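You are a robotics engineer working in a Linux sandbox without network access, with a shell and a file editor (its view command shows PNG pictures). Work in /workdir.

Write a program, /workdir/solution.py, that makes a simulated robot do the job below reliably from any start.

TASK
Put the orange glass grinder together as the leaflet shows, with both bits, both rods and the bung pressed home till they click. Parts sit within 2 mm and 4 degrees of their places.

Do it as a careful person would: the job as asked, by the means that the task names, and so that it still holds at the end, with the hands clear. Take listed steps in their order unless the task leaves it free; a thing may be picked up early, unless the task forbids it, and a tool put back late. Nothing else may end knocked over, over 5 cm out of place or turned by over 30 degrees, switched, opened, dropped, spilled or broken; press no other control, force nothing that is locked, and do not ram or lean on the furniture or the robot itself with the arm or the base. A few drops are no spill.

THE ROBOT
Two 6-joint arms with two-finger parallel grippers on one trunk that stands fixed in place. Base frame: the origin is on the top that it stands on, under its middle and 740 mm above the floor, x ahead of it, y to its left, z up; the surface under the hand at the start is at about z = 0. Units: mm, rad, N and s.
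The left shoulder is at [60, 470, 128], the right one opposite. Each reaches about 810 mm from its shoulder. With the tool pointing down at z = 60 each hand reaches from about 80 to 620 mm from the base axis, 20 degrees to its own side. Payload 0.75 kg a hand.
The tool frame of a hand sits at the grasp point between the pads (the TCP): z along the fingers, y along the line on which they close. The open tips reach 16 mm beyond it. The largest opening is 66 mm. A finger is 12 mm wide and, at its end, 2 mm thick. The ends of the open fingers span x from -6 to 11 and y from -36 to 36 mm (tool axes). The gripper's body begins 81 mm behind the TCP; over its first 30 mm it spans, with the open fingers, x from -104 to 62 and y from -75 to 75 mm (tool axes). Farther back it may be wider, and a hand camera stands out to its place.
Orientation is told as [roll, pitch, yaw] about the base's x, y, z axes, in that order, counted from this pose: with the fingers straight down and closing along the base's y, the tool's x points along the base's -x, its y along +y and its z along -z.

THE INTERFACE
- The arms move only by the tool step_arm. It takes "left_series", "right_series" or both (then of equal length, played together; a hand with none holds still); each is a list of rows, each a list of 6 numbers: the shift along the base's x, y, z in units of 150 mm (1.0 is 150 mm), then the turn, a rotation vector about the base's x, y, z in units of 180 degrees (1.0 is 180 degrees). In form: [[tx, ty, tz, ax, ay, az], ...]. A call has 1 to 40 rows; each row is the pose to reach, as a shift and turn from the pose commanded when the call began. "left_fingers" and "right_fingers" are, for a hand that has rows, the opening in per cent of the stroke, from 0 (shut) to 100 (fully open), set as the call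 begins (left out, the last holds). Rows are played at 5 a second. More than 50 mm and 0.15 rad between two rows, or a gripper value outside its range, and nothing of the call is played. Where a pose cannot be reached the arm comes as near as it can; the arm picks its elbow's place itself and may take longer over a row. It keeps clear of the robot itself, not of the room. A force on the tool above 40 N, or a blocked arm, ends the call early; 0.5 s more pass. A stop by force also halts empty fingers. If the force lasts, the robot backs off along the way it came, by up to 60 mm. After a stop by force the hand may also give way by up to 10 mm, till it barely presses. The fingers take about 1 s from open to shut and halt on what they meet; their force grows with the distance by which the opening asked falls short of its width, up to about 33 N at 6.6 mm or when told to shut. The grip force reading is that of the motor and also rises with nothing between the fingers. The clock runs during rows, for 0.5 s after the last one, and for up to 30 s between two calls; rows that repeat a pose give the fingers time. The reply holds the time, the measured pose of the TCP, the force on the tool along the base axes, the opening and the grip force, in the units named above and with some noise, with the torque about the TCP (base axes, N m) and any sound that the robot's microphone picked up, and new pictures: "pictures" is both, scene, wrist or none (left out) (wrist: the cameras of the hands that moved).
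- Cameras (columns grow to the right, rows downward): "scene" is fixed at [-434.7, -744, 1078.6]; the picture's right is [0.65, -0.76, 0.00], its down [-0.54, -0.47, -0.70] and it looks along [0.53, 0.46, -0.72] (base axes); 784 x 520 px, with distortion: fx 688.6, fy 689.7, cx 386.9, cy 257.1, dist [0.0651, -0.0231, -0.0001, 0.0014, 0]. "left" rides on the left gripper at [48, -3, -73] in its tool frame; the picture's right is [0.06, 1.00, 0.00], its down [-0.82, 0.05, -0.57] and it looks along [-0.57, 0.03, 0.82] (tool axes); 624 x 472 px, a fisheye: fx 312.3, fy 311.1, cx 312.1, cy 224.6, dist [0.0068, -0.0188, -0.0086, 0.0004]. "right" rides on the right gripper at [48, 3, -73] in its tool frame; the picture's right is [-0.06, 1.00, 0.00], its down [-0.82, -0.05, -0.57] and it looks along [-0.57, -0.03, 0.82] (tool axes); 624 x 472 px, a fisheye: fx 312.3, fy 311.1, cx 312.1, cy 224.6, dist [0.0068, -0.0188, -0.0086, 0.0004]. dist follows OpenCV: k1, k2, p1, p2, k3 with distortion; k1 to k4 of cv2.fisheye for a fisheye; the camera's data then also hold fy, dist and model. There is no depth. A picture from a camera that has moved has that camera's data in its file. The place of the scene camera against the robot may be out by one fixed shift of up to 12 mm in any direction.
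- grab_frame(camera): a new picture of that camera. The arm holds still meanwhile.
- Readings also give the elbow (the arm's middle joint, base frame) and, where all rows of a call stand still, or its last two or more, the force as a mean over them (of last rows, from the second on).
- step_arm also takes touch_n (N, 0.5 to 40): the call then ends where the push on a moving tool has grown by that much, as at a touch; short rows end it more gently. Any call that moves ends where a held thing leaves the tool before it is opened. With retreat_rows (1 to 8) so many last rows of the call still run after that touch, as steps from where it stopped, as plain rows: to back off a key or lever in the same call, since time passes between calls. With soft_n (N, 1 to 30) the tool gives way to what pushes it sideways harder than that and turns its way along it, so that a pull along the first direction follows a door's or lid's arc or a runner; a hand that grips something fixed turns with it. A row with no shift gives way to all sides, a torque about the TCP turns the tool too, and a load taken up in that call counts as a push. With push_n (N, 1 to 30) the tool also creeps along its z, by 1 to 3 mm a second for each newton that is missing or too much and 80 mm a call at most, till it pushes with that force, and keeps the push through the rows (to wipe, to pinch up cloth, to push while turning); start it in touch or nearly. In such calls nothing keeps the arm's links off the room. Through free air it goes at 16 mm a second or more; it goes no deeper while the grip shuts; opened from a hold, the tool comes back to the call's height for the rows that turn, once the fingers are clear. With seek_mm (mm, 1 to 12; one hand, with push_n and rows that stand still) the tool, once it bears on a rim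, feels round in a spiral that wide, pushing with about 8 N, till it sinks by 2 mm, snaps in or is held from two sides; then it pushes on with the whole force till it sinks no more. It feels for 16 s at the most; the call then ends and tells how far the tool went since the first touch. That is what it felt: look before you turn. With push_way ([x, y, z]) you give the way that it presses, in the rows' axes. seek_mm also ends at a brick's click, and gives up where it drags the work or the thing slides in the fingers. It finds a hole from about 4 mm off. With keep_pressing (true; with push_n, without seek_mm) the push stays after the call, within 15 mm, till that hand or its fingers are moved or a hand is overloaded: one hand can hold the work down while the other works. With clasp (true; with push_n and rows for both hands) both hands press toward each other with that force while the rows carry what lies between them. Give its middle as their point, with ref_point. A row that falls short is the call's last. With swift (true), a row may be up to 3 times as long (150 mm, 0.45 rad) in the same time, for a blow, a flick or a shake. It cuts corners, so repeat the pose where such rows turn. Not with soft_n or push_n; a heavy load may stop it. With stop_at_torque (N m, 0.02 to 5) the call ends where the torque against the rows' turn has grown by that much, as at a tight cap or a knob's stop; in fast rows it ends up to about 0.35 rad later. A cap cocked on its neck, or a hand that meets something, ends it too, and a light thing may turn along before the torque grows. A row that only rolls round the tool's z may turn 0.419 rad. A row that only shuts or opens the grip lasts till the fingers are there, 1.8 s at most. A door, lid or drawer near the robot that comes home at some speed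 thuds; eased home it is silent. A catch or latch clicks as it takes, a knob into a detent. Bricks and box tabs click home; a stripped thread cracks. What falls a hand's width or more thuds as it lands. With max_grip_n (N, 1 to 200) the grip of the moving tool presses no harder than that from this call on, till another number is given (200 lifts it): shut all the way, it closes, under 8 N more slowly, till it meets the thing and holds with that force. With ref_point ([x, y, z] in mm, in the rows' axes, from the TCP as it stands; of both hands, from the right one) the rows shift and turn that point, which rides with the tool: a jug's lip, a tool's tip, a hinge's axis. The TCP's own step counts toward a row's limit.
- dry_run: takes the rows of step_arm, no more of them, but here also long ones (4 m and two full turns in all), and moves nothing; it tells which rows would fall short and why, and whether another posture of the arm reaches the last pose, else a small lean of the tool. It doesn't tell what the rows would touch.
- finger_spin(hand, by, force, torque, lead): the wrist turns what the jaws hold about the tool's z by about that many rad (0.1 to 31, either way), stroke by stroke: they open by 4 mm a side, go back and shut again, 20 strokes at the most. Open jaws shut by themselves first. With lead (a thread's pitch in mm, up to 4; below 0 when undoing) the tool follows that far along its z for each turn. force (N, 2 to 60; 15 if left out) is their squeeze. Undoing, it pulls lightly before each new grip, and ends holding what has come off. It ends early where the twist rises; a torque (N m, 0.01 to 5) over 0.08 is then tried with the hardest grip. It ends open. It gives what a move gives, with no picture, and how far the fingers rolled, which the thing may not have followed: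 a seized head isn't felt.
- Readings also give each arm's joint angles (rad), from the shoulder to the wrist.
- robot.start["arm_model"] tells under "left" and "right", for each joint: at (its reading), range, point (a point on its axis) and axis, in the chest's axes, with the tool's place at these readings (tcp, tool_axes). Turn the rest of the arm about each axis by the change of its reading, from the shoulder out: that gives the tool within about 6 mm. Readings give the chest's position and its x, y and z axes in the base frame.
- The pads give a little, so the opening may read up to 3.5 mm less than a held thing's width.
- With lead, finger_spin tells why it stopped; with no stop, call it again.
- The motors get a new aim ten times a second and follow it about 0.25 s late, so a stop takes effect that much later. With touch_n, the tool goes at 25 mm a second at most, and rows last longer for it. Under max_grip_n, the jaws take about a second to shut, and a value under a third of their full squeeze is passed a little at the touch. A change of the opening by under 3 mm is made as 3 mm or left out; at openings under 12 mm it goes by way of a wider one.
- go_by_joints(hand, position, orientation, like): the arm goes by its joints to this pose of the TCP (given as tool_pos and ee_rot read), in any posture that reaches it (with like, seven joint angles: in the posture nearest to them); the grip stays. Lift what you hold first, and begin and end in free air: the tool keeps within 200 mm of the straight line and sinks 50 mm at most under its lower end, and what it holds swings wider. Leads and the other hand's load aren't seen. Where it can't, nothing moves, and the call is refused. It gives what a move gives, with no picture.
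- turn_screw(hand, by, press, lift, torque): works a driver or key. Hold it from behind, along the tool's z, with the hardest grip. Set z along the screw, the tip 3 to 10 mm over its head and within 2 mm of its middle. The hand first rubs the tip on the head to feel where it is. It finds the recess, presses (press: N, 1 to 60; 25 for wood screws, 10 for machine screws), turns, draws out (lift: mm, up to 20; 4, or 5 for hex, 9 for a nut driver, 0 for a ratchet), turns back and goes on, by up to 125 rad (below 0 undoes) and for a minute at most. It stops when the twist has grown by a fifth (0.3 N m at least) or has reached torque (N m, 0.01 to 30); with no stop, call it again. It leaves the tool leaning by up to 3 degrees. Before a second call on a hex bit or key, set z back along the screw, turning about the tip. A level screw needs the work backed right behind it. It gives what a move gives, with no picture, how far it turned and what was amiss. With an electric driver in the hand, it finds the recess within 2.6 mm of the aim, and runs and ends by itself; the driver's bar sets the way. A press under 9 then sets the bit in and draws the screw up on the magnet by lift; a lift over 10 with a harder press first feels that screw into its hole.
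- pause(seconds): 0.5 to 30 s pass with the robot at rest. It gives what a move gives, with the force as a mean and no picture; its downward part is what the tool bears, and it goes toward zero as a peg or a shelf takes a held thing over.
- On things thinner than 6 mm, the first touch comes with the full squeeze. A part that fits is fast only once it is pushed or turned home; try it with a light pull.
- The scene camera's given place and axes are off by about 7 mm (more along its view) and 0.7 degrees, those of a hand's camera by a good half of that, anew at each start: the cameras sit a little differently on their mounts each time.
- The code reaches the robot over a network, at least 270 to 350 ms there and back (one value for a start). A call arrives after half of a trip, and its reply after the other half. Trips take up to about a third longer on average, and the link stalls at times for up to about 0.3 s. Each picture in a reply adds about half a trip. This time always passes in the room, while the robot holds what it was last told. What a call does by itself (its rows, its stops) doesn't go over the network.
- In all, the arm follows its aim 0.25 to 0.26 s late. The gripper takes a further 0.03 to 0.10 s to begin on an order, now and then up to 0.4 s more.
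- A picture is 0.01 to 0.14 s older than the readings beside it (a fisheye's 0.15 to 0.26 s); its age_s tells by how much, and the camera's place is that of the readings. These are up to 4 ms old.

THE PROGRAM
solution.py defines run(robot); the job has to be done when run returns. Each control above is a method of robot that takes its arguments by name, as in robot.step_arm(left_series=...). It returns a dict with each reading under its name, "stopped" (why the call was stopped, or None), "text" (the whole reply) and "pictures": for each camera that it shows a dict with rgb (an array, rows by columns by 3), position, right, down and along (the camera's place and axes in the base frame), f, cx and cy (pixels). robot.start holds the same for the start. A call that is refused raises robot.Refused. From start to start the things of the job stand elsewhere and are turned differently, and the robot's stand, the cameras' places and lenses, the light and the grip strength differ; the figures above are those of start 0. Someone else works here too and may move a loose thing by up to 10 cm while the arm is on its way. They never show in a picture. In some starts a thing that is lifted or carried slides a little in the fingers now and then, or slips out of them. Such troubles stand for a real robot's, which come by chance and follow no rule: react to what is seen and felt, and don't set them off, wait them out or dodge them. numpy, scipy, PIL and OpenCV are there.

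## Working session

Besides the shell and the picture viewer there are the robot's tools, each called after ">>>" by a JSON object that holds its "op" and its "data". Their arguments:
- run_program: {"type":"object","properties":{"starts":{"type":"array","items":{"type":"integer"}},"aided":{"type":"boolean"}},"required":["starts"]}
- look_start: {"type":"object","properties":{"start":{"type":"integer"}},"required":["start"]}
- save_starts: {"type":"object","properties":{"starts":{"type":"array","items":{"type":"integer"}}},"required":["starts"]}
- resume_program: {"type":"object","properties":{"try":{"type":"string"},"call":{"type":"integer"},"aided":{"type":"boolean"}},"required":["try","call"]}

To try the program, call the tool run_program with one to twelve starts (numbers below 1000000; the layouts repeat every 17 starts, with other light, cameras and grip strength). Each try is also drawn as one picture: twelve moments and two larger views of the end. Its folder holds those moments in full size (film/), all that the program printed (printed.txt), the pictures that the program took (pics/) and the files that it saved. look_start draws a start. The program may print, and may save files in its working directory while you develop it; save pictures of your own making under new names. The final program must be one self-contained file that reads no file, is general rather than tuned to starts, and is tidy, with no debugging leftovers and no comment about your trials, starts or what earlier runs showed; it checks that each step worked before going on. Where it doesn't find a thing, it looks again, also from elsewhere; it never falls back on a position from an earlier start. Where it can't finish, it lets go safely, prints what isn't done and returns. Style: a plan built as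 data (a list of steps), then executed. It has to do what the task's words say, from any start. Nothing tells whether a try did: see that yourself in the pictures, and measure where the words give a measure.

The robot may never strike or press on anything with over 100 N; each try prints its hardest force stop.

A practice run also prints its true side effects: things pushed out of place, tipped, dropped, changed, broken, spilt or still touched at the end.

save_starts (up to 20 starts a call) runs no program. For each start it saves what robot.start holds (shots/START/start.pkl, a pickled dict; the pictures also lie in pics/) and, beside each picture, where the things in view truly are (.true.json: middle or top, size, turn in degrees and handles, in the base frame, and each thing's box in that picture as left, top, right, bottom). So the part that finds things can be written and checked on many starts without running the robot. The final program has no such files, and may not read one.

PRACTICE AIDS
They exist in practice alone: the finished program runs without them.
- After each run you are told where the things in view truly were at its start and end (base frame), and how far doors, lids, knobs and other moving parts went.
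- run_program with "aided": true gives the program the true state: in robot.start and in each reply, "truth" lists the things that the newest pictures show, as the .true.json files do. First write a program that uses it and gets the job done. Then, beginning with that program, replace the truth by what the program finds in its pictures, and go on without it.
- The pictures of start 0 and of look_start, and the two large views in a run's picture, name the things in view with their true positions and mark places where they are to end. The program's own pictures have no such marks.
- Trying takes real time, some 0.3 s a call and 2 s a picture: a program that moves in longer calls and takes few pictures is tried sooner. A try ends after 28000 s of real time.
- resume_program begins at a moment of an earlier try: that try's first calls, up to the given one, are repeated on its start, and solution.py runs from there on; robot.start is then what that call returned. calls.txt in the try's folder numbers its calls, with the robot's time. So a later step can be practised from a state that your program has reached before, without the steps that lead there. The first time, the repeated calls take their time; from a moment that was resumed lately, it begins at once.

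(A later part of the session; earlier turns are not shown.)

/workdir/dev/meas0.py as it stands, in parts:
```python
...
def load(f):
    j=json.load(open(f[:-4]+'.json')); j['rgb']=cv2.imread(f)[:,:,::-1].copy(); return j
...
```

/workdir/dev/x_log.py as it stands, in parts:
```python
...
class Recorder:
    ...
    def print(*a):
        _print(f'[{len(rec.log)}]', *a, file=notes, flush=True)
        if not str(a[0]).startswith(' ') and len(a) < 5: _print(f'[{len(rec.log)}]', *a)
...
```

```bash
cd /workdir/dev; cat p15_parts.py p50_belief.py p60_room.py
```

```text
# ------------------------------------------------------------------ the things of the job

TOP, STAND_TOP = 72.0, 18.0  # heights of the motor base's top and of the stand
LEDGE, PLATE = 19.0, 6.6  # height of the pan's ledges, thickness of the grid
SHAFT, SOCKET_X, SOCKET_Y = (0, 5), 60, 78


def base_shape():
    s = Shape(4.0)
    s.box((-84.7, 84.7), (-94.8, 94.8), (5, TOP), "orange", foot=0.3)
    for k in (1, -1):
        s.box((k * 69, k * 75.8), (-30, 0), (TOP, TOP + 5.9), "orange", foot=0.5)
        s.box((-15, 15), (k * 69 - 15, k * 75.8 - 15), (TOP, TOP + 5.9), "orange", foot=0.5)
        s.hole(k * SOCKET_X, SOCKET_Y, 5.65, TOP)
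    s.post(*SHAFT, 5.95, (TOP, TOP + 21.5), "steel", foot=0.5)
    s.post(*SHAFT, 4, (TOP, TOP + 52.5), "steel", trust=0.3, side=1)
    return s


def pan_shape():
    s = Shape(3.0)
    s.box((-67.9, 67.9), (-67.9, 67.9), (0, 3.6), "black", trust=0, foot=0.3)
    for k in (1, -1):
        s.box((k * 65.15, k * 67.9), (-67.9, 67.9), (0, 25.3), "black")
        s.box((-67.9, 67.9), (k * 65.15, k * 67.9), (0, 25.3), "black")
        s.box((k * 59.3, k * 65.15), (-65.15, 65.15), (3.6, LEDGE - 0.5), "black", foot=0.5)
        s.line((-65, k * 65.15, 3.6), (65, k * 65.15, 3.6), 0.5)
    s.post(0, 20, 9.4, (3.6, 16), "black", foot=0.5)
    s.hole(0, 20, 7.1, 16)
    return s


def grid_shape():
    s = Shape(3.0)
    s.box((-64.2, 64.2), (-64.2, 9.4), (0, PLATE), "white", foot=0.3)
    s.box((-64.2, 64.2), (44.6, 64.2), (0, PLATE), "white", foot=0.3)
    for k in (1, -1):
        s.box((k * 10.6, k * 64.2), (9.4, 30.4), (0, PLATE), "white", foot=0.3)
        s.box((k * 13.6, k * 64.2), (30.4, 44.6), (0, PLATE), "white", foot=0.3)
        s.box((k * 59.6, k * 62.8), (-44.8, 44.8), (PLATE, 22.5), "white")
    s.hole(36, -40, 5.95, PLATE)
    for i, j in itertools.product(range(-6, 7), repeat=2):
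        if not (abs(i) <= 1 <= j <= 5 or abs(i) == 2 and 3 <= j <= 5 or 3 <= i <= 5 and -5 <= j <= -4):
            s.spot(9 * i, 9 * j, PLATE + 0.18, 2.95, 0.5)
    return s


def sponge_shape():
    s = Shape(1.5)
    s.box((-12, 12), (-5.2, 5.2), (0, 46), "yellow", trust=0.5, foot=0.5)
    s.box((-13, 13), (-6.5, 6.5), (1.5, 44.5), "yellow", foot=1)
    return s


def bung_shape():
    s = Shape(1.5)
    s.post(0, 0, 4.2, (0, 1.2), "red", trust=0, foot=0.3)
    s.post(0, 0, 5.4, (1.2, 7), "red", trust=0, foot=0.5, side=0.5)
    s.post(0, 0, 11, (7, 17.4), "red", foot=1)
    s.post(0, 0, 9.7, (17.4, 19), "red", trust=0.5, side=0)
    return s


def large_bit_shape():
    s = Shape(1.5)
    s.post(0, 0, 9.45, (0, 2), "olive", trust=0.3, foot=1, side=1)
    s.post(0, 0, 9.45, (2, 16.8), "grit")
    s.post(0, 0, 9.45, (16.8, 21.98), "olive", trust=0, side=1)
    s.hole(0, 0, 9.45, 21.98, "brass")
    s.hole(0, 0, 4.3, 22)
    return s


def small_bit_shape():
    s = Shape(1.5)
    s.post(0, 0, 7.05, (0, 14), "olive", trust=0, foot=1, side=1)
    s.hole(0, 0, 7.05, 14, "brass")
    s.post(0, 0, 2.9, (15.9, 28.6), "grit", foot=0.5)
    return s


def rod_shape():
    s = Shape(1.5)
    s.post(0, 0, 5, (1.5, 14), "steel", trust=0, foot=0.3, side=1)
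    s.post(0, 0, 3.5, (0, 1.5), "steel", trust=0, foot=0.3)
    s.post(0, 0, 7.95, (14, 24), "black", foot=1)
    s.post(0, 0, 4.97, (24, 71.5), "steel", trust=0, foot=0.5, side=1)
    s.post(0, 0, 3.3, (71.5, 75), "steel", trust=0.5, side=0)
    return s


def shield_shape():
    s = Shape(2.0)
    for k in (1, -1):
        s.post(k * SOCKET_X, 0, 8.8, (0, 32), "black", foot=1)
        s.hole(k * SOCKET_X, 0, 5.6, 32, trust=0.3)
    s.box((-51.9, 51.9), (-2.5, 2.5), (95, 102), "black", foot=1)
    s.panes.append(np.array([-52, -2, 0, 52, 2, 96]))
    return s


def stand_shape():
    s = Shape(3.0)
    s.box((-169.6, 169.6), (-29.8, 29.8), (0, STAND_TOP - 0.4), "wood", foot=0.3)
    for x in (40, 90, 140):
        s.hole(x, 0, 5.9, STAND_TOP - 0.3)
    for x in (-140, -20):
        s.post(x, 0, 4.5, (STAND_TOP, 32), "wood", trust=0.3)
    return s


def leaflet_shape():
    """The sheet and its prop, in the axes of the leaning sheet."""
    s = Shape(8.0)
    s.box((-210, 210), (-0.5, 0), (0, 297), "white", trust=0)
    s.line((-210, -0.5, 0), (210, -0.5, 0))
    for x in (-210, 210):
        s.line((x, -0.5, 0), (x, -0.5, 110))
    s.box((71.5, 132), (-0.6, -0.5), (10.5, 77.5), "orange", trust=1, foot=1)
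    s.box((78, 126), (-0.7, -0.6), (14, 62), "grey", trust=0)
    s.panes.append(np.array([-210, 0, -90, 210, 170, 297]))
    return s


def fixed_shape():
    """The robot's mast and the feet of its arms."""
    s = Shape(50)
    s.post(0, 0, 60, (0, 70), "black", trust=0)
    s.post(0, 0, 40, (0, 1000), "black", trust=0)
    for side in (1, -1):
        s.post(60, side * 470, 115, (0, 30), "black", trust=0)
        s.post(60, side * 470, 86, (0, 190), "black", trust=0)
    return s


def resting(shape, axis, angle):
    """The pose in which the shape lies on a level top when tipped by that many degrees."""
    R = turn(axis * angle * DEG)
    return frame((0, 0, -min(shape.points @ R[2])), R)


class Kind:
    """What is known of a thing: its shape, its telling colours, how often it repeats round its
    axis (0 if round), and the ways in which it can lie besides standing upright."""

    def __init__(self, shape, colours, repeats, tipped=(), upright=np.eye(4)):
        self.shape, self.colours, self.repeats = shape, colours, repeats
        self.rests = [upright] + [resting(shape, axis, angle) for axis, angle in tipped]
        self.middle, self.size = np.mean(shape.bounds, 0), np.ptp(shape.bounds, axis=0)


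YELLOWS = ["yellow", "brass", "olive"]
ROD = Kind(rod_shape(), ["steel", "black"], 0, [(EX, 93.5)])
KINDS = {
    "base": Kind(base_shape(), ["orange"], 1),
    "stand": Kind(stand_shape(), ["wood"], 1),
    "pan": Kind(pan_shape(), ["black"], 1),
    "grid": Kind(grid_shape(), ["white"], 1),
    "leaflet": Kind(leaflet_shape(), ["white"], 1, upright=frame((0, 0, 10), turn(-31 * DEG * EX))),
    "shield": Kind(shield_shape(), ["black"], 2, [(EX, 94)]),
    "sponge": Kind(sponge_shape(), YELLOWS, 2, [(EX, 90), (EY, 90)]),
    "large bit": Kind(large_bit_shape(), YELLOWS, 0, [(EX, 90), (EX, 180)]),
    "small bit": Kind(small_bit_shape(), YELLOWS, 0, [(EX, 90)]),
    "bung": Kind(bung_shape(), ["red"], 0, [(EX, 46), (EX, 90), (EX, 180)]),
    "first rod": ROD,
    "second rod": ROD,
}
ON_STAND = {"first rod": (90, 0, 4), "second rod": (40, 0, 4), "shield": (-80, 0, STAND_TOP)}
FIXED = fixed_shape()


# ------------------------------------------------------------------ where things are

class Belief:
    """A tree of frames with one joint covariance (a Kalman filter): arms, cameras and things.

    An arm's true tool is its foot, then its joints with their fixed errors, then a small bend
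    that changes with posture.
    """

    BEND, PLAY = spread(0.8, 0.8, 0.8, 0.2, 0.2, 0.2), spread(0.55, 0.55, 0.15, 0.1, 0.1, 0.5)

    def __init__(self, arms):
        self.pose, self.parent, self.slot, self.P = {}, {}, {}, np.zeros((0, 0))
        self.errors, self.joints, self.seated = {}, {}, {}
        for arm in arms:
            self.errors[arm.name + " joints"], self.joints[arm.name + " joints"] = np.zeros(6), arm.joints
            self.place(arm.name + " foot", arm.shoulder, None, spread(2, 2, 2, 0.4, 0.4, 0.4))
            self.place(arm.name + " joints", np.eye(4), arm.name + " foot", np.diag(np.square(np.array([1.2, 0.7, 0.7, 3, 1.8, 2]) * DEG)))
            self.place(arm.name, np.eye(4), arm.name + " joints", self.BEND)

    def place(self, name, pose, parent, covariance):
        """Puts a frame at a pose on its parent and forgets what was known of it."""
        if name not in self.slot:
            self.slot[name] = slice(len(self.P), len(self.P) + 6)
            self.P = np.pad(self.P, (0, 6))
        s = self.slot[name]
        self.pose[name], self.parent[name] = pose, parent
        self.P[s], self.P[:, s] = 0, 0
        self.P[s, s] = covariance

    def shake(self):
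        """Seated parts may have shifted, but only within the play of their seats."""
        for name, seat in self.seated.items():
            self.place(name, seat, self.parent[name], self.PLAY)

    def things(self):
        return [name for name in KINDS if name in self.pose]

    def riders(self, name):
        """The things that stand on this one, or on those."""
        direct = [rider for rider in self.things() if self.parent[rider] == name]
        return direct + [rider for under in direct for rider in self.riders(under)]

    def loosen(self, name, covariance, axes=None):
        """Allows for an unseen move; the covariance is in the axes of that pose in the frame."""
        A = np.eye(6) if axes is None else riding(inverse(axes))
        self.P[self.slot[name], self.slot[name]] += A @ covariance @ A.T

    def track(self, arm):
        """Takes over the arm's joint readings."""
        key, s = arm.name + " joints", self.slot[arm.name]
        keep = np.exp(-np.linalg.norm(arm.joints - self.joints[key]) / 1.5)
        self.joints[key] = arm.joints
        self.pose[arm.name] = nudge(np.eye(4), keep * offset(np.eye(4), self.pose[arm.name]))
        self.P[s] *= keep
        self.P[:, s] *= keep
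        self.P[s, s] += (1.01 - keep ** 2) * self.BEND

    def chain(self, name):
        if name is None:
            return np.eye(4), np.zeros((6, len(self.P)))
        T, J = self.chain(self.parent[name])
        step, own = self.pose[name], np.eye(6)
        if name in self.errors:
            q = self.joints[name] + self.errors[name]
            step, own = forward(q), jacobian(q)
        J = riding(step) @ J
        J[:, self.slot[name]] += own
        return T @ step, J

    def relation(self, name, seen_from):
        (A, JA), (B, JB) = self.chain(seen_from), self.chain(name)
        T = inverse(A) @ B
        return T, JB - riding(T) @ JA

    def where(self, name, seen_from=None):
        return self.relation(name, seen_from)[0]

    def doubt(self, name, seen_from=None):
        H = self.relation(name, seen_from)[1]
        return H @ self.P @ H.T

    def hang(self, name, parent):
        """From now on the frame rides on another parent."""
        T, H = self.relation(name, parent)
        F = np.eye(len(self.P))
        F[self.slot[name]] = H
        self.pose[name], self.parent[name], self.P = T, parent, F @ self.P @ F.T

    def observe(self, name, seen_from, pose, info, pull=np.zeros(6), blur=np.zeros((6, 6))):
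        """Takes in a measured pose with its normal equations; blur is an error that they leave out."""
        done = np.zeros(len(self.P))
        for _ in range(2):
            T, H = self.relation(name, seen_from)
            gain = self.P @ H.T @ np.linalg.inv(np.eye(6) + info @ (H @ self.P @ H.T + blur))
            change = gain @ (info @ (offset(T, pose) + H @ done) + pull) - done
            done += change
            for key, s in self.slot.items():
                if key in self.errors:
                    self.errors[key] = self.errors[key] + change[s]
                else:
                    self.pose[key] = nudge(self.pose[key], change[s])
        self.P -= gain @ info @ H @ self.P
        self.P = (self.P + self.P.T) / 2

    def surprise(self, name, seen_from, pose, info, pull, blur):
        """Chi-square of such a measurement against what is believed."""
        T, H = self.relation(name, seen_from)
        noise = np.linalg.inv(info + np.linalg.inv(spread(50, 50, 50, 60, 60, 60)))
        miss = offset(T, pose) + noise @ pull
        return float(miss @ np.linalg.solve(H @ self.P @ H.T + blur + noise, miss))

    def joints_for(self, hand, tools):
        """The joint readings that put the true tool at these poses."""
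        return backward(inverse(self.pose[hand + " foot"]) @ tools @ inverse(self.pose[hand])) - self.errors[hand + " joints"]

    def links_at(self, hand, q):
        """The true elbow, wrist and tool for joint readings."""
        foot = self.pose[hand + " foot"]
        elbow, wrist, T = links(q + self.errors[hand + " joints"])
        return apply(foot, elbow), apply(foot, wrist), foot @ T @ self.pose[hand]


# ------------------------------------------------------------------ keeping clear of things

def finger_span(z):
    """From where to where a finger reaches along the tool's x."""
    return max(-2 - 0.37 * (16 - z), -30), min(8 + 0.19 * (16 - z) + 0.35 * max(0, -25 - z), 28)


def pad_edges(opening):
    """Points along the edges of the fingers' inner faces, as spheres of no size."""
    return np.array([(x, side * opening / 2, z, 0) for z in range(16, -30, -3) for x in finger_span(z) for side in (1, -1)])


def hand_spheres(opening):
    """The gripper as spheres (x, y, z, radius) in tool axes, the roomier the farther from the tips."""
    spheres = []
    for z in (15, 11, 6, 0, -7, -15, -25, -37, -50, -66):
        thick, (far, near) = min(2 + 0.4 * (15 - z), 26), finger_span(z)
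        for x in np.linspace(far + thick / 2, near - thick / 2, 3):
            spheres += [(x, side * (opening + thick) / 2, z, thick / 2 + 0.03 * (15 - z)) for side in (1, -1)]
    for x, y, z in itertools.product(np.linspace(-88, 46, 7), np.linspace(-59, 59, 6), (-97, -130)):
        spheres.append((x, y, z, 23))
    return np.array(spheres + [(54, 0, -84, 26), (0, 0, -165, 55)])


def body_spheres(shape):
    """A held thing as spheres that fill the box round it."""
    low, high = shape.bounds
    radius = min(high - low) / 2
    axes = [np.linspace(a + radius, b - radius, int(np.ceil((b - a - 2 * radius) / 14)) + 1) for a, b in zip(low, high)]
    return np.array([(*p, radius) for p in itertools.product(*axes)])


class Room:
    """What an arm has to keep clear of: the table, the robot itself, and things as (shape, pose) pairs."""

    def __init__(self, belief, hand, things, other_arm=np.zeros((0, 4))):
        self.belief, self.hand, self.balls = belief, hand, other_arm
        self.things = [(shape, inverse(T), *shape.bounds) for shape, T in things + [(FIXED, np.eye(4))]]

    def gaps(self, points, radii):
        """The free room round spheres, up to 40 mm."""
        flat, radii = points.reshape(-1, 3), np.broadcast_to(radii, points.shape[:-1]).ravel()
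        gaps = np.minimum(flat[:, 2] - radii, 40)
        for shape, back, low, high in self.things:
            local = apply(back, flat)
            near = np.flatnonzero(np.maximum(low - local, local - high).max(1) < gaps + radii)
            gaps[near] = np.minimum(gaps[near], shape.distance(local[near]) - radii[near])
        for ball in self.balls:
            gaps = np.minimum(gaps, np.linalg.norm(flat - ball[:3], axis=1) - ball[3] - radii)
        return gaps.reshape(points.shape[:-1])

    def clearance(self, q, spheres):
        """The least free room round the arm and these spheres on its tool, for each row of joint angles."""
        elbow, wrist, T = self.belief.links_at(self.hand, q)
        forearm = wrist[:, None] + np.linspace(0, 1, 5)[:, None] * (elbow - wrist)[:, None]
        points = spheres[:, :3] @ T[:, :3, :3].transpose(0, 2, 1) + T[:, None, :3, 3]
        return self.gaps(np.concatenate([points, forearm], 1), np.r_[spheres[:, 3], [55] * 5]).min(1)

    @staticmethod
    def detours(start, goal):
        """Corners for a way from start to goal: first the plain ones, then ones drawn at random."""
        up, rng = np.array([0, -1, 0, 0, 1, 0.0]), np.random.default_rng(0)
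        for a, b in sorted(itertools.product((0, 0.08, 0.16, 0.3, 0.5), repeat=2), key=sum):
            yield [start + a * up, goal + b * up]
        for (reach, height, lean), a in itertools.product(((300, 300, 0), (200, 300, 0), (420, 330, 15), (200, 380, 5)), (0, 0.1)):
            yield [start + a * up, *[np.r_[q[0], over(0, reach, height, lean)[1:5], q[5]] for q in (start, goal)], goal + a * up]
        for _ in range(250):
            high = over(0, rng.uniform(200, 450), rng.uniform(230, 380), rng.uniform(0, 25))
            high[0] = start[0] + rng.random() * (goal[0] - start[0]) + rng.normal(0, 0.35)
            a, b = rng.choice((0, 0.08, 0.16, 0.3), 2)
            yield [start + a * up, np.r_[high[:5], start[5]], np.r_[high[:5], goal[5]], goal + b * up]

    def route(self, start, goal, spheres):
        """A path of joint angles that keeps clear of things, or None."""
        ends = self.clearance(np.array([start, goal]), spheres)
        low, high = np.minimum(LOW + 0.12, np.minimum(start, goal)), np.maximum(HIGH - 0.12, np.maximum(start, goal))
        best = (-np.inf, None)
        for count, detour in enumerate(self.detours(start, goal)):
            corners = [start, *np.clip(detour, low, high), goal]
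            path = np.vstack([[start]] + [np.linspace(a, b, int(np.linalg.norm((b - a) * MM_PER_RAD) / 14) + 2)[1:]
                                          for a, b in zip(corners, corners[1:]) if np.any(a != b)])
            gone = np.r_[0, np.cumsum(np.linalg.norm(np.diff(path, axis=0) * MM_PER_RAD, axis=1))]
            wanted = np.minimum(35, np.minimum(ends[0] - 1 + 0.2 * gone, ends[1] - 1 + 0.2 * (gone[-1] - gone)))
            clearance = self.clearance(path, spheres)
            spare = np.min(clearance - wanted)
            if spare > best[0] and clearance.min() > min(*ends, 12) - 4:
                best = (spare, path)
            if best[0] >= -0.1 * max(0, count - 30):
                break
        return best[1]


def strain(q):
    """How ill postures suit the arm; infinite where it cannot take them."""
    margin = np.minimum(q - LOW, HIGH - q)
    cost = 8 * np.maximum(0, 0.45 - margin[..., 2]) ** 2 + 6 * np.maximum(0, 0.7 - margin[..., 4]) ** 2
    cost += 0.1 * q[..., 3] ** 2 + 0.02 * q[..., 5] ** 2 + 0.5 * np.maximum(0, 0.5 - margin[..., 5])
    return np.where((margin > [0.1, 0.1, 0.2, 0.6, 0.08, 0.15]).all(-1) & (q[..., 4] > 0.25), cost, np.inf)


def paced(path, pace=42):
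    """Rows along a path, so many mm apart, eased in and out."""
    steps = np.abs(np.diff(path, axis=0))
    steps = np.maximum(np.linalg.norm(steps * MM_PER_RAD, axis=1), steps[:, 3:].max(1) * 330)
    gone = np.r_[0, np.cumsum(steps + 1e-9)]
    speeds = np.ones(int(gone[-1] / pace) + 3)
    speeds[0], speeds[-2:] = 0.5, (0.6, 0.25)
    marks = np.cumsum(speeds) / speeds.sum() * gone[-1]
    return np.stack([np.interp(marks, gone, column) for column in path.T], 1)
```

```bash
cd /workdir/dev; cat p55_view.py p30_hand.py; cat x_log.py sc.py lk.py; ls /workdir/runs | tail -30
```

```text
# ------------------------------------------------------------------ finding things in a picture

STILL = spread(0.1, 0.1, 0.15, 0.05, 0.05, 0.05)


class Sight:
    """How a thing expected at some pose, with that covariance, shows in a picture.

    Colours narrow down a vague pose before the edges are fitted. A thing that rides on another,
    or in a hand, mirrors what is near it; so its edges count for more than its colours.
    """

    def __init__(self, view, shape, T, covariance, others, parent=None):
        picture, self.fit, self.score, self.support, self.merit = view.picture, None, 0.0, 0.0, 0.0
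        patch = Patch(picture, shape, T, others)
        self.distance = np.linalg.norm(apply(T, np.mean(shape.bounds, 0)))
        reach = np.ptp(shape.bounds, axis=0).max() / 2
        vague = np.sqrt(np.trace(covariance[:3, :3]) + reach ** 2 * np.trace(covariance[3:, 3:])) / self.distance > 0.016
        vague &= parent is None
        if vague and len(patch.points) > 30:
            patch = Patch(picture, shape, patch.search(covariance), others)
            patch = Patch(picture, shape, patch.search(covariance / 16, 4), others)
        _, self.agreement, self.share = patch.rate()
        if not vague or self.share > 0.1 and self.agreement > 0.25:
            self.fit = Fit(picture, shape, patch.pose, covariance, others, view.up, parent is None, 3.0 if vague else None)
            self.score, self.support = self.fit.score, self.fit.support
            self.merit = self.support - 0.3 * self.fit.outline.weight.sum()
            _, self.agreement, self.share = Patch(picture, shape, self.fit.pose, others).rate()
        pixels = np.median(np.ptp(shape.bounds, axis=0)) * picture.focal[0] / self.distance
        self.agreement = min(1.0, self.agreement * (1 + 6 / pixels))  # blur dulls the colours of what looks small
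        self.worth = self.score * self.agreement
        self.good = self.support > 6 and self.score > 0.38 and self.agreement > 0.4 and self.worth > 0.24
        self.good |= not vague and self.support > 10 and self.score > (0.34 if parent in HANDS else 0.52)


class View:
    """A picture of a hand's camera, held against the belief."""

    def __init__(self, belief, hand, picture):
        self.belief, self.hand, self.picture, self.camera = belief, hand, picture, hand + " camera"
        self.up, self.seen, self.hints = belief.where(self.camera)[2, :3], [], []

    def bodies(self, but=()):
        """The known things, as the camera should see them."""
        things = [(KINDS[name].shape, self.belief.where(name, self.camera)) for name in self.belief.things() if name not in but]
        return things + [(FIXED, inverse(self.belief.where(self.camera)))]

    def shows(self, name):
        """The share of the thing that should be in view."""
        return Patch(self.picture, KINDS[name].shape, self.belief.where(name, self.camera), self.bodies([name])).rate()[2]

    def sight(self, name, slack=0, start=np.zeros(6)):
        T, covariance = nudge(self.belief.where(name, self.camera), start), self.belief.doubt(name, self.camera)
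        return Sight(self, KINDS[name].shape, T, covariance + self.blur(name) + slack, self.bodies([name]), self.belief.parent[name])

    def blur(self, name):
        """What a fit is off by, beyond its own noise."""
        kind = KINDS[name]
        far = np.linalg.norm(apply(self.belief.where(name, self.camera), kind.middle)) / 100
        mm, degrees = 0.05 + 0.08 * far, 0.05 + 5 * far / kind.size.max()
        return spread(mm, mm, mm, degrees, degrees, degrees)

    def learn(self, name, sight, limit=60):
        """Takes a sight into the belief, unless it is poor or at odds with it."""
        if not sight.good:
            return False
        measured = (name, self.camera, sight.fit.pose, sight.fit.info, sight.fit.pull, self.blur(name))
        sight.surprise = self.belief.surprise(*measured)
        if sight.surprise < limit:
            self.belief.observe(*measured)
        return sight.surprise < limit

    def blobs(self, kind, but):
        """Rays to spots of the thing's colours that nothing known accounts for, with the height of what lies under them."""
        picture, eye = self.picture, self.belief.where(self.camera)
        mask = (np.max([picture.likeness(c) for c in kind.colours], 0) > 0.5) & (picture.clear > 0)
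        v, u = (2 * i for i in np.nonzero(mask[::2, ::2]))
        rays = picture.rays(np.c_[u, v])
        down = rays @ eye[:3, :3].T
        ground = eye[:3, 3] - down * (eye[2, 3] / np.minimum(down[:, 2:], -1e-3))
        depth, _, colour = cast_all(self.bodies(but), rays, -3.0)
        alike = [NAMES.index(c) for c in kind.colours]
        keep = (np.abs(ground[:, :2] - (300, 0)) < (480, 700)).all(1) & ~np.isin(colour, alike)
        if "leaflet" in self.belief.things() and "leaflet" not in but:
            keep &= np.isinf(cast_all([(KINDS["leaflet"].shape, self.belief.where("leaflet", self.camera))], rays, -6.0)[0])
        mask = np.zeros((mask.shape[0] // 2 + 1, mask.shape[1] // 2 + 1), np.uint8)
        mask[v[keep] // 2, u[keep] // 2] = 1
        count, labels = cv2.connectedComponents(cv2.dilate(mask, np.ones((3, 3), np.uint8)))
        label, table, found = labels[v // 2, u // 2] * keep, picture.likeness("table")[::2, ::2] > 0.4, []
        for i in np.flatnonzero(np.bincount(label, minlength=count)[1:] > 2) + 1:
            ray, under = unit(rays[label == i].mean(0)), np.median(depth[label == i])
            slope = -(eye[2, :3] @ ray)
            height = max(0, eye[2, 3] - slope * under)
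            area = np.sum(label == i) * (2 * (eye[2, 3] - height) / slope / picture.focal[0]) ** 2
            blob = (labels == i).astype(np.uint8)[:table.shape[0], :table.shape[1]]
            ring = (cv2.dilate(blob, np.ones((5, 5), np.uint8)) > blob) & (picture.clear[::2, ::2] > 0)
            ratio = area / np.prod(np.sort(kind.size)[1:])
            if slope > 0.35 and 0.03 < ratio < 4 and (height > 0 or table[ring].sum() > 0.3 * ring.sum()):
                found.append((abs(np.log(ratio / 0.7)), ray, height))
        return [blob[1:] for blob in sorted(found, key=lambda blob: blob[0])[:4]]

    def attempt(self, shape, guess, covariance, but):
        self.belief.place("guess", guess, None, covariance)
        T, doubt = self.belief.where("guess", self.camera), self.belief.doubt("guess", self.camera)
        sight = Sight(self, shape, T, doubt + STILL, self.bodies(but))
        sight.guess, sight.covariance = guess, covariance
        return sight

    def guesses(self, kind, shape, rest, ray, height, others):
        """Poses in which the thing would rest so with its middle near that ray, the likeliest first."""
        eye, rated = self.belief.where(self.camera), []
        same = kind.repeats if abs(rest[2, 2]) > 0.99 else 1
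        for yaw in np.arange(0, 360 / same, 22.5 if kind.size.max() > 100 else 30) if same else [0]:
            T = frame((0, 0, height), turn(EZ * yaw * DEG)) @ rest
            middle, way = apply(T, kind.middle), eye[:3, :3] @ ray
            T = frame(eye[:3, 3] + way * (middle[2] - eye[2, 3]) / way[2] - middle) @ T
            patch = Patch(self.picture, shape, inverse(eye) @ T, others)
            if kind.size.max() < 100 and len(patch.points) > 30:
                patch = Patch(self.picture, shape, patch.search(lying(T, 5, 10), 3), others)
            rated.append((patch.rate()[0], eye @ patch.pose))
        return [T for _, T in sorted(rated, key=lambda pair: -pair[0])]

    def examine(self, name, ray, height, but):
        """The best sight of the thing on that ray; things mostly stand upright."""
        kind, others, sights = KINDS[name], self.bodies(but), []
        load = {rider: self.belief.where(rider, name)[:3, 3] for rider in self.belief.riders(name)}
        load = ON_STAND if name == "stand" and name not in self.belief.things() else load
        shape, mm = kind.shape.loaded([(KINDS[rider].shape, shift) for rider, shift in load.items()]), 0.15 * kind.size.max()
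        for rest in kind.rests:
            for T in self.guesses(kind, shape, rest, ray, height, others)[:2]:
                sights.append(self.attempt(shape, T, lying(T, mm, 14, height > 0), but))
                sights[-1].worth *= 1 if rest is kind.rests[0] else 0.9
        best, tested = max(sights, key=lambda sight: sight.worth), None
        while best.fit and kind.repeats == 1 and best is not tested and len(sights) < 11:
            found, tested = level(self.belief.where(self.camera) @ best.fit.pose, best.guess), best
            for quarter in range(1, 4) if kind.size[0] / kind.size[1] < 1.2 else [2]:
                T = found @ frame(rotation=turn(EZ * quarter * np.pi / 2))
                sights.append(self.attempt(shape, T, lying(T, 0.3 * mm, 3, height > 0), but))
            best = max(sights, key=lambda sight: sight.worth)
        return best

    def leaflet(self):
        """Sights of the leaflet, for which each orange picture on white is taken as its view from above."""
        picture, eye = self.picture, self.belief.where(self.camera)
        paper = cv2.blur(picture.likeness("white") * picture.clear, (51, 51)) > 0.3
        printed = cv2.blur(picture.likeness("orange") * picture.clear * paper, (9, 9)) > 0.12
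        _, _, boxes, _ = cv2.connectedComponentsWithStats(printed.astype(np.uint8))
        T = frame(rotation=turn(-EZ * np.pi / 2)) @ KINDS["leaflet"].rests[0]
        panel, sights = apply(T, (102, 0, 44)), []
        for box in sorted(boxes[1:], key=lambda box: -box[2] * box[3])[:8]:
            way = eye[:3, :3] @ picture.rays(box[:2] + box[2:4] / 2)
            if min(box[2:4]) > 22 and way[2] < -0.3:
                guess = frame(eye[:3, 3] + way * (panel[2] - eye[2, 3]) / way[2] - panel) @ T
                A = riding(frame((-102, 0, -44)))
                sights.append(self.attempt(KINDS["leaflet"].shape, guess, A @ lying(T, 8, 8) @ A.T + spread(1, 1, 1, 1, 0.3, 0.3), ["leaflet"]))
        return [sight for sight in sights if sight.support > 16]

    def find(self, name):
        """Looks all over the picture for the thing, and tells whether it was found. Spots that might be it are kept as hints."""
        kind, but = KINDS[name], [name] + self.belief.riders(name)
        sights = self.leaflet() if name == "leaflet" else []
        for ray, height in [] if name == "leaflet" else self.blobs(kind, but):
            sight = self.examine(name, ray, height, but)
            self.hints.append((sight.worth + 0.3 * (height == 0), name, apply(sight.guess, kind.middle)))
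            rivals = [n for n in KINDS if n != name and KINDS[n].colours is kind.colours is YELLOWS]
            if sight.good and all(self.examine(n, ray, height, but).worth < sight.worth for n in rivals):
                sights.append(sight)
        sights = [s for s in sights if s.good and s.worth > 0.28 and s.score > 0.44 and (name == "leaflet" or s.share > 0.6 and s.distance < 620)]
        if not sights:
            return False
        best = max(sights, key=lambda sight: sight.worth)
        T = level(self.belief.where(self.camera) @ best.fit.pose, best.guess)
        for rider, shift in ON_STAND.items() if name == "stand" and name not in self.belief.things() else ():
            self.belief.place(rider, frame(shift), name, spread(0.6, 0.6, 0.3, 1.5, 1.5, 0.5))
        self.belief.place(name, T, None, best.covariance + lying(T, 60, 30) - lying(T, 0, 0))
        if not kind.repeats:  # a round thing's own turn means nothing, so it is kept from wandering
            self.belief.observe(name, None, T, np.diag([0, 0, 0, 0, 0, 1e6]))
        return self.learn(name, best, np.inf)

    def slacks(self, name):
        """Covariances of how the thing may have moved unseen, a little and a lot; in the fingers it mostly slides down."""
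        belief, parent = self.belief, self.belief.parent[name]
        if parent is None:
            return [lying(belief.where(name), 4, 4)]
        if name in belief.seated:
            return [belief.PLAY / 4]
        if parent not in HANDS:
            return [spread(1.5, 1.5, 1.5, 2, 2, 2), spread(4, 4, 4, 5, 5, 5)]
        A, down = riding(inverse(PAD) @ belief.pose[name]), np.r_[belief.where(parent)[2, :3] * (1, 0, 1), 0, 0, 0]
        return [A @ (spread(mm, 0.3, mm, 0.7, degrees, 0.7) + 16 * np.outer(down, down)) @ A.T for mm, degrees in ((1, 2), (3, 7))]

    def follow(self, name, least):
        """Learns from the thing if at least that share should be in view, and if it is about where it was."""
        belief = self.belief
        T = belief.where(name, self.camera)
        if np.linalg.norm(T[:3, 3]) > 550 or self.shows(name) < least:
            return False
        first = self.sight(name)
        if first.score > 0.62 and belief.parent[name] not in HANDS and self.learn(name, first):
            return True
        for slack in self.slacks(name):
            rated = []
            for start in np.zeros((1, 6)) if first.good else np.vstack([np.zeros(6), *[sign * main_ways(slack) for sign in (1, -1)]]):
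                sight = self.sight(name, slack, start)
                moved = offset(T, sight.fit.pose) if sight.fit else start
                rated.append((sight.merit - 0.4 * moved @ np.linalg.solve(slack + self.blur(name), moved), sight))
            merit, second = max(rated, key=lambda pair: pair[0])
            if merit < first.merit + 1.5 + 0.03 * first.support and self.learn(name, first, 30):
                return True
            if second.good and second.score > 0.45:
                belief.loosen(name, slack)
                return self.learn(name, second)
        return False


def main_ways(covariance):
    """The three largest moves that the covariance makes likely."""
    scale = np.array([1, 1, 1, 30, 30, 30])
    sizes, ways = np.linalg.eigh(covariance * np.outer(scale, scale))
    return (1.5 * ways * np.sqrt(np.abs(sizes))).T[3:] / scale


def lying(T, mm, degrees, askew=False):
    """Covariance of a thing at T that may be shifted and turned on a level top."""
    A = riding(frame(rotation=T[:3, :3]))
    return A @ (spread(mm, mm, 3, 6, 6, degrees) if askew else spread(mm, mm, 0.2, 0.15, 0.15, degrees)) @ A.T


def level(T, like):
    """The pose nearest to T that rests as `like` does."""
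    R = T[:3, :3] @ like[:3, :3].T
    return frame((*T[:2, 3], like[2, 3]), turn(EZ * np.arctan2(R[1, 0] - R[0, 1], R[0, 0] + R[1, 1])) @ like[:3, :3])

# ------------------------------------------------------------------ the hand as its camera sees it

PAD = frame((2.5, 0, 11))  # the spot between the pads that takes hold of a thing, in the tool
# Corners of a finger in tool axes, y counted from the pad: tip (two), back, far edge, knuckle, root.
TIP_NEAR, TIP_FAR, BACK, FAR = (8.04, 0.24, 17.05), (-2.0, -0.2, 15.86), (15.86, 20.33, -25), (-25.55, 6.46, -48)
KNUCKLE = [(17.5, 26, -35), (28, 24, -48), (25.5, 27, -55), (17, 30, -73), (10, 30, -90), (-35, 6, -85), (-29, 7, -56)]


def finger_points(corners, side, opening):
    return (np.array(corners, float) + [0, opening / 2, 0]) * [1, side, 1]


def finger_shape(opening):
    shape = Shape(1.0)
    for side in (1, -1):
        for a, b, start, end, n, inward in ((TIP_NEAR, TIP_FAR, 0.2, 0.8, 5, side * EY), (TIP_NEAR, BACK, 0.08, 0.8, 30, -EX),
                                            (TIP_FAR, FAR, 0.04, 0.85, 40, side * EY)):
            a, b = finger_points([a, b], side, opening)
            shape.edge(a + np.outer(np.linspace(start, end, n), b - a), unit(b - a), 1.0, inward)
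    return shape


def camera_mount(pictures, side, opening):
    """Where the camera truly sits on the tool, from where its pictures show the fingers."""
    axes = [[0.06 * side, -0.8167, -0.574], [0.9982, 0.049 * side, 0.0344 * side], [0, -0.575, 0.8181]]
    drawn = frame((47.6, -3 * side, -73.1), Rotation.from_matrix(axes).as_matrix())
    fits = [Fit(picture, finger_shape(opening), inverse(drawn), spread(3, 3, 5, 0.25, 0.25, 0.25), seed=seed)
            for picture in pictures for seed in range(3)]
    return inverse(max(fits, key=lambda fit: fit.score).pose)


def mask_fingers(picture, mount, opening):
    """Takes the fingers and the gripper's body out of the picture's clear area."""
    covered = np.zeros_like(picture.clear)
    for side in (1, -1):
        corners = finger_points([FAR, TIP_FAR, TIP_NEAR, BACK] + KNUCKLE + [FAR], side, opening)
        path = np.concatenate([np.linspace(a, b, 8) for a, b in zip(corners, corners[1:])])
        cv2.fillPoly(covered, [np.rint(picture.project(apply(inverse(mount), path))).astype(np.int32)], 1)
    covered[425:] = 1
    picture.clear[cv2.dilate(covered, cv2.getStructuringElement(cv2.MORPH_ELLIPSE, (7, 7))) > 0] = 0


import pickle, time, traceback, os
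_run = run
class Recorder:
    def __init__(s, robot):
        s.robot, s.Refused, s.start, s.log = robot, robot.Refused, robot.start, []
    def pack(s, r):
        r = dict(r); r['pictures'] = {k: {**d, 'rgb': cv2.imencode('.png', d['rgb'])[1]} for k, d in (r.get('pictures') or {}).items()}
        return r
    def __getattr__(s, name):
        def call(**k):
            r = getattr(s.robot, name)(**k); s.log.append((name, k, s.pack(r))); return r
        return call
_print = print
_views = []
_learn, _view, _sight = View.learn, Rig.view, View.sight
def learn(s, name, sight, limit=60):
    ok = _learn(s, name, sight, limit)
    px = s.picture.project(apply(sight.fit.pose, sight.fit.outline.points)) if sight.fit and hasattr(sight.fit, 'merit') else None
    s.notes.append(dict(name=name, ok=ok, score=sight.score, agreement=sight.agreement, share=sight.share, support=sight.support, surprise=getattr(sight, 'surprise', -1), px=px,
        merit=None if px is None else sight.fit.merit, pose=sight.fit.pose if sight.fit else None, info=sight.fit.info if sight.fit else None,
        where={n: s.belief.where(n) for n in s.belief.things() + [s.hand, s.camera]}, doubt=s.belief.doubt(name, s.hand)))
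    return ok
def view(s, hand):
    v = _view(s, hand); v.notes = []; _views.append(dict(call=len(s.robot.log), hand=hand, notes=v.notes, held=s.held(hand))); return v
View.learn, Rig.view = learn, view
def run(robot):
    global print
    rec = Recorder(robot)
    notes = open('notes.txt', 'w')
    def print(*a):
        _print(f'[{len(rec.log)}]', *a, file=notes, flush=True)
        if not str(a[0]).startswith(' ') and len(a) < 5: _print(f'[{len(rec.log)}]', *a)
    try: _run(rec)
    except Exception: _print(traceback.format_exc())
    pickle.dump(dict(start=rec.pack(robot.start), log=rec.log, views=_views), open('log.pkl', 'wb'))
"""sc.py RUN FIRST LAST : the calls"""
from core import *
import sys
L=pickle.load(open(f'/workdir/runs/{sys.argv[1]}/log.pkl','rb')); a,b=int(sys.argv[2]),int(sys.argv[3])
for i,(n,k,r) in enumerate(L['log'],1):
    if a<=i<=b:
        if n=='grab_frame': print(i,'pic',k['camera']); continue
        if n=='go_by_joints': print(i,n,r[k['hand']+'_tool_pos']); continue
        h='left' if 'left_series' in k else 'right'; s=np.array(k[h+'_series'])
        extra=[x for x in r['text'].split('\n') if not x.startswith(('clock','left_','right_','chest') ) and 'joints allow' not in x and not x.startswith(('zzz',))]
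        print(i,h[0],len(s),(s[-1,:3]*150).round(1),{x:(round(y,1) if isinstance(y,float) else y) for x,y in k.items() if 'series' not in x and y is not None},'->',np.array(r[h+'_tool_pos']),'F',np.array(r[h+'_force']),'w',r[h+'_grip_width'],r[h+'_finger_force'],' '.join(extra)[:260])
"""lk.py RUN FIRST LAST : looks with their fits, and the belief against the truth"""
from core import *
import sys
L=pickle.load(open(f'/workdir/runs/{sys.argv[1]}/log.pkl','rb')); a,b=int(sys.argv[2]),int(sys.argv[3])
for v in L['views']:
    if a<=v['call']<=b:
        r=L['log'][v['call']-1][2]; tr={TRUE.get(t['name'],t['name']):t for t in r.get('truth',[])}
        s=' '.join(f"{n['name']}{'' if n['ok'] else '!'} {n['score']:.2f}/{n['support']:.0f}/{n['surprise']:.0f}" for n in v['notes'])
        print(v['call'],v['hand'][0],s)
        if v['notes'] and len(sys.argv)>4:
            W=v['notes'][-1]['where']
            for n in sys.argv[4:]:
                if n in tr and 'base' in tr:
                    T=inverse(W['base'])@W[n]; t,bs=tr[n],tr['base']
                    d=turn(-EZ*bs['yaw']*DEG)@(np.array(t['centre'])-bs['centre'])+KINDS['base'].middle
                    print('      ',n,'believed',apply(T,KINDS[n].middle).round(1),(Rotation.from_matrix(T[:3,:3]).as_rotvec()/DEG).round(1),'true',d.round(1),t.get('tilt'),t['yaw']-bs['yaw'])
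017_start6
018_start1
018_start2
018_start3
018_start6
019_start15
019_start2
019_start6
020_start0
020_start1
020_start3
020_start4
020_start5
020_start7
020_start8
021_start10
021_start11
021_start12
021_start13
021_start14
021_start16
021_start9
022_start9
023_start9
024_start10
024_start13
024_start14
024_start16
024_start4
024_start9
```

```bash
cd /workdir/dev; export OMP_NUM_THREADS=1; cut -c1-150 ../runs/024_start10/notes.txt | sed -n 1,75p
```

```text
[25] pan left -0.07 tilt -7 at [ 0. 66. 14.] False
[31]    close left [32.17  0.2  -0.41  0.17]
[41]    grasp [ 0.46 -0.46  0.42]
[52]    close pan [14.61  1.16  5.66  0.63]
[62]    rim 52.5 [0.36 2.62 0.96]
[81]    rim 21.5 [0.33 1.15 2.03]
[98]    rim 6 [0.31 0.46 2.67]
[103]    felt [1.2 8.7 3. ] [ 4.4 -8.8 12.6] seen [0.5 6.2 2.3] 
[103]    stir 0
[106]    felt [0.4 8.4 3. ] [-5.3 10.1 -2.2] seen [0.4 6.8 2.5] 
[106]    stir 1
[109]    felt [1.3 9.1 3.4] [-2.9  6.2 -1.9] seen [1.  8.  3.1] 
[109]    stir 2
[112]    felt [ 1.6 10.   3.8] [-0.2  1.4  5.1] seen [1.1 9.1 3.8] 
[112] pan: it didn't go in
[124]    close pan [13.62  1.38 -0.7   0.4 ]
[133]    rim 52.5 [0.78 2.29 0.27]
[145]    rim 21.5 [0.38 3.33 0.66]
[159]    rim 6 [0.56 0.27 0.36]
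[168]    felt [1.4 5.3 1.9] [ 1.5 -4.7 15.3] seen [1.2 6.3 2.2] 
[168]    stir 0
[171]    felt [1.2 8.9 3. ] [-2.8  5.9  3.1] seen [0.7 4.4 1.5] 
[171]    stir 1
[174]    felt [0.8 6.4 2.1] [-2.2  2.8  4.4] seen [0.8 5.5 1.8] 
[174]    stir 2
[177]    felt [1.8 8.1 3. ] [-2.3  5.2 -0.8] seen [1.  7.  2.5] 
[177] pan: it didn't go in
[189]    close pan [13.79  1.12  0.17  0.32]
[197]    rim 52.5 [ 0.44 -0.13  0.16]
[216]    rim 21.5 [1.26 1.72 0.53]
[227]    rim 6 [0.29 2.66 0.29]
[236]    felt [1.3 6.1 2.3] [ 2.  -4.5 10.8] seen [1.2 6.6 2.4] 
[236]    stir 0
[239]    felt [1.9 9.1 3.1] [-4.4 10.5  0.6] seen [1.3 7.5 2.7] 
[239]    stir 1
[242]    felt [1.7 9.7 3.5] [-0.8  0.2  8.6] seen [1.2 7.1 2.6] 
[242]    stir 2
[245]    felt [1.1 9.1 3.6] [-3.   5.5  1.2] seen [1.2 7.7 3.1] 
[245] pan: it didn't go in
[255]    close pan [20.57  0.83 -1.33  0.5 ]
[265] pan left 0.91 tilt 0 at [ 0. 66. 14.] False
[271]    close left [34.28  0.63 -0.92  0.3 ]
[281]    grasp [ 0.54 -0.37  0.3 ]
[292]    close pan [9.98 0.37 0.13 0.15]
[298]    rim 52.5 [0.37 2.49 0.58]
[315]    rim 21.5 [0.18 2.77 1.38]
[332]    rim 6 [ 0.71 -1.77  2.09]
[338]    felt [0.3 6.8 2.2] [ 3.6 -5.2  9.3] seen [0.6 4.8 1.7] 
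[338]    stir 0
[341]    felt [0.6 7.2 2.6] [-2.2  5.5 -0.6] seen [0.2 5.9 2.2] 
[341]    stir 1
[344]    felt [0.4 7.9 2.8] [-5.   9.  -2.8] seen [0.2 7.3 2.7] 
[344]    stir 2
[347]    felt [1.3 8.9 3.3] [-3.1  7.5 -0.8] seen [0.3 8.2 3.2] 
[347] pan: it didn't go in
[359]    close pan [15.72  1.23  2.7   0.29]
[367]    rim 52.5 [0.41 2.51 0.99]
[390]    rim 21.5 [0.46 0.87 2.12]
[405]    rim 6 [ 0.31 -0.79  2.52]
[411]    felt [1.4 9.1 3.2] [ 2.5 -6.9 14.3] seen [1.1 7.  2.7] 
[411]    stir 0
[414]    felt [1.2 9.1 3.3] [-4.8  9.2 -1.3] seen [0.9 7.4 2.9] 
[414]    stir 1
[417]    felt [0.3 9.2 3.3] [-5.8 11.1 -4.1] seen [0.3 8.7 3.1] 
[417]    stir 2
[420]    felt [ 1.3 10.4  4. ] [-4.   7.4  0. ] seen [0.6 9.4 3.7] 
[420] pan: it didn't go in
[432]    close pan [17.53  1.12 -1.11  0.4 ]
[436]    rim 52.5 [0.44 2.22 0.3 ]
[447]    rim 21.5 [0.17 3.42 0.21]
[460]    rim 6 [0.33 0.58 0.15]
[467]    felt [1.  1.4 0.4] [ 2.8 -4.3 14.7] seen [0.7 1.3 0.3] 
[470]    after True [0.83 0.8  0.13]
[474] grid right -0.02 tilt 0 at [-61.   0.  14.] False
[480]    close right [23.14  0.58 -1.2   0.31]
```

```bash
cd /workdir/dev; export OMP_NUM_THREADS=1; python - <<'E'
import pickle,re
for run in ['024_start10','024_start16']:
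    L=pickle.load(open(f'/workdir/runs/{run}/log.pkl','rb'))
    print(run)
    for i,(n,k,r) in enumerate(L['log'],1):
        t=r.get('text','')
        m=[x for x in t.split('\n') if 'heard' in x or 'snap' in x or 'click' in x]
        if m: print(i,n,m)
E
```

```text
024_start10
573 step_arm ['heard: snap']
734 step_arm ['heard: snap']
776 step_arm ['heard: snap']
024_start16
247 step_arm ['heard: snap']
378 step_arm ['heard: snap']
427 step_arm ['heard: snap']
484 step_arm ['heard: snap']
542 step_arm ['heard: snap']
```

```bash
cd /workdir/dev; export OMP_NUM_THREADS=1; python lk.py 024_start10 52 112 pan | cut -c1-170; python sc.py 024_start10 62 112 | cut -c1-150
```

```text
52 l stand 0.83/98/0 base 0.82/31/1 pan 0.83/171/0
       pan believed [  0.6 -15.9 153.8] [-0.5 -0.4  0. ] true [  0.4 -15.8 155.8] 1 0.0
59 l stand 0.82/99/3 base 0.84/31/2 pan 0.83/170/0
       pan believed [  0.1 -14.2 141.5] [-0.7 -0.4 -0.1] true [ -0.3 -13.9 141.8] 1 0.0
76 l stand 0.83/97/1 base 0.73/38/1 pan 0.79/155/0
       pan believed [  0.2 -14.4 109.7] [-1.4 -1.3  0.3] true [  0.1 -14.9 111.8] 2 0.0
90 l stand 0.83/94/0 base 0.71/39/0 pan 0.79/159/1
       pan believed [ -0.6 -14.7  96.4] [-1.8 -1.7  0. ] true [ -1.2 -14.3  97.8] 2 0.0
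103 l stand 0.83/92/0 base 0.76/55/1 pan! 0.75/146/43 pan 0.76/147/1
       pan believed [  0.3 -14.8  88. ] [-2.3 -0.1 -0.1] true [  0.1 -14.9  89.8] 2 0.0
106 l stand 0.83/91/0 base 0.74/54/0 pan 0.77/149/13
       pan believed [ -0.2 -14.8  88.3] [-2.5 -0.1 -0.5] true [ -0.8 -15.2  89.8] 2 -1.0
109 l stand 0.83/89/0 base 0.72/50/0 pan 0.76/148/12
       pan believed [  0.3 -15.3  88.6] [-3.  -0.3 -0.7] true [  0.1 -14.9  90.8] 3 -1.0
112 l stand 0.83/88/0 base 0.74/50/0 pan 0.76/146/1
       pan believed [  0.2 -15.3  89.3] [-3.5 -0.2 -1.3] true [  0.1 -14.9  90.8] 4 -1.0
62 l 2 [ 0.  -1.   0.2] {} -> [280.4   7.2 149.4] F [ 3.2 -7.3  0.9] w 2.2 33.6 
63 l 2 [-0.2 -0.2 -2.5] {} -> [280.5   6.3 149.5] F [ 5.1 -9.9  2.7] w 2.2 33.0 
64 l 2 [-0.2  0.5 -2.6] {} -> [280.4   6.6 146.5] F [  4.5 -11.4   2.3] w 2.2 32.7 
65 l 2 [-0.2  0.4 -2.6] {} -> [279.6   8.1 142.1] F [  5.4 -13.6   1.9] w 2.2 33.2 
66 l 2 [ 0.3 -0.8 -5.2] {} -> [280.    7.1 139.6] F [ 5.  -9.5  1.9] w 2.2 32.8 
67 l 2 [ 0.1  0.  -4.8] {} -> [279.9   6.8 136.8] F [ 4.4 -9.6  2.5] w 2.2 33.3 
68 l 2 [ 0.2  0.3 -4.2] {} -> [279.7   7.2 135.2] F [ 4.3 -7.3  2.5] w 2.2 33.1 
69 l 2 [ 0.3  0.1 -3.7] {} -> [279.6   7.1 131.8] F [ 3.2 -7.3  1.4] w 2.2 33.1 
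70 l 2 [ 0.3  0.2 -2.9] {} -> [279.8   6.9 129.5] F [ 3.2 -7.8  2.4] w 2.2 33.1 
71 l 2 [ 0.2  0.4 -2.6] {} -> [280.5   7.5 127.5] F [ 3.  -6.5  2.9] w 2.2 32.9 
72 l 2 [-0.4 -0.  -2.5] {} -> [280.1   8.3 122.5] F [-0.5 -1.3 -0.4] w 2.2 32.4 
73 l 2 [-0.2 -0.6 -2.2] {} -> [280.4   7.4 121.9] F [ 2.6 -6.3  3.1] w 2.2 32.9 
74 l 2 [-0.3  0.1 -2.1] {} -> [280.4   7.7 121.1] F [ 3.  -6.3  2.6] w 2.2 33.4 
75 l 2 [-0.4 -0.1 -1.3] {} -> [279.8   8.  119. ] F [ 3.7 -6.9  2.6] w 2.2 32.8 
76 pic left
77 l 2 [-0.2 -0.2 -1.1] {} -> [278.7   8.4 117.7] F [ 1.7 -6.5  2.2] w 2.2 32.9 
78 l 2 [ 0.6 -0.4  0.1] {} -> [278.8   8.1 117.4] F [ 2.9 -7.3  3. ] w 2.2 32.9 
79 l 2 [ 0.6 -0.2  0.1] {} -> [278.8   8.2 117.3] F [-1.4  1.8 -0.4] w 2.2 32.6 
80 l 2 [ 0.6 -0.3  0.1] {} -> [279.8   6.8 116.6] F [ 3.2 -5.9  2. ] w 2.2 33.0 
81 l 2 [-0.1  0.8 -0.1] {} -> [279.2   8.1 116.4] F [-1.7  4.1 -2.5] w 2.2 33.2 
82 l 2 [ 0.3 -0.2 -2.5] {} -> [279.3   8.1 116.4] F [-0.9  2.4 -0.8] w 2.2 32.9 
83 l 2 [ 0.2 -0.2 -2.5] {} -> [280.2   6.2 116. ] F [ 2.1 -2.9  2.8] w 2.2 32.5 
84 l 2 [-0.3  1.2 -2.7] {} -> [279.9   8.2 112.7] F [-1.3  3.7 -1. ] w 2.2 33.1 
85 l 2 [-0.3 -0.2 -1.6] {} -> [280.1   8.3 112.6] F [-1.1  2.8  0.2] w 2.2 33.1 
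86 l 2 [-0.4 -0.3 -1.5] {} -> [280.1   8.  111.9] F [ 1.7 -2.8  2.3] w 2.2 33.7 
87 l 2 [-0.4 -0.  -2.5] {} -> [279.7   8.4 108.2] F [ 2.3 -4.1  3. ] w 2.2 33.0 
88 l 2 [-0.2 -0.3 -2.5] {} -> [279.9   8.  107.3] F [ 1.1 -3.   2.1] w 2.2 33.0 
89 l 2 [-0.3  0.  -2.5] {} -> [279.1   8.  105.1] F [ 1.1 -3.2  2.9] w 2.2 33.1 
90 pic left
91 l 2 [ 0.2  0.  -2.5] {} -> [279.1   7.6 103.7] F [ 1.  -1.3  3.4] w 2.2 33.3 
92 l 2 [ 0.3  0.3 -2. ] {} -> [279.    7.8 102.4] F [ 1.4 -3.7  3.7] w 2.2 32.8 
93 l 2 [ 0.3  0.2 -0. ] {} -> [278.9   8.  102. ] F [ 1.2 -0.9  1.9] w 2.2 33.1 
94 l 2 [0.3 0.  0. ] {} -> [278.9   8.1 101.4] F [ 0.  -0.2  2. ] w 2.2 32.8 
95 l 2 [ 0.4 -0.1  0. ] {} -> [278.9   8.1 101. ] F [-0.6  1.   1. ] w 2.2 33.0 
96 l 2 [ 0.3 -0.1  0. ] {} -> [279.    8.5 100.7] F [0.4 1.2 1.6] w 2.2 32.9 
97 l 2 [ 0.2 -0.3  0.1] {} -> [279.    8.6 100.4] F [-0.3 -0.7  2. ] w 2.2 32.5 
98 l 2 [ 0.2 -0.4  0.1] {} -> [279.7   7.9  99.6] F [ 1.8 -2.9  1.8] w 2.2 32.8 
99 l 2 [-0.2  0.2 -2.5] {} -> [280.1   7.7  98.9] F [-1.   1.7  1.4] w 2.2 33.1 
100 l 2 [-0.5  0.3 -2.6] {} -> [280.    7.3  97.4] F [ 1.1 -3.5  7.6] w 2.2 32.7 
101 l 2 [-0.4  0.7 -2.6] {} -> [280.    7.3  96.6] F [ 4.4 -8.8 12.6] w 2.2 32.9 
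102 go_by_joints [280.0, 7.9, 95.8]
103 pic left
104 l 26 [0. 0. 0.] {'push_n': 3, 'push_way': [0, 0, -1]} -> [279.9   8.   95.9] F [-5.3 10.1 -2.2] w 2.2 32.8 
105 go_by_joints [279.8, 8.1, 96.0]
106 pic left
107 l 26 [0. 0. 0.] {'push_n': 3, 'push_way': [0, 0, -1]} -> [280.4   7.5  95.5] F [-2.9  6.2 -1.9] w 2.2 32.9 
108 go_by_joints [280.2, 7.6, 95.6]
109 pic left
110 l 26 [0. 0. 0.] {'push_n': 3, 'push_way': [0, 0, -1]} -> [281.    7.4  95.2] F [-0.2  1.4  5.1] w 2.2 32.8 
111 go_by_joints [280.9, 7.4, 95.2]
112 pic left
```

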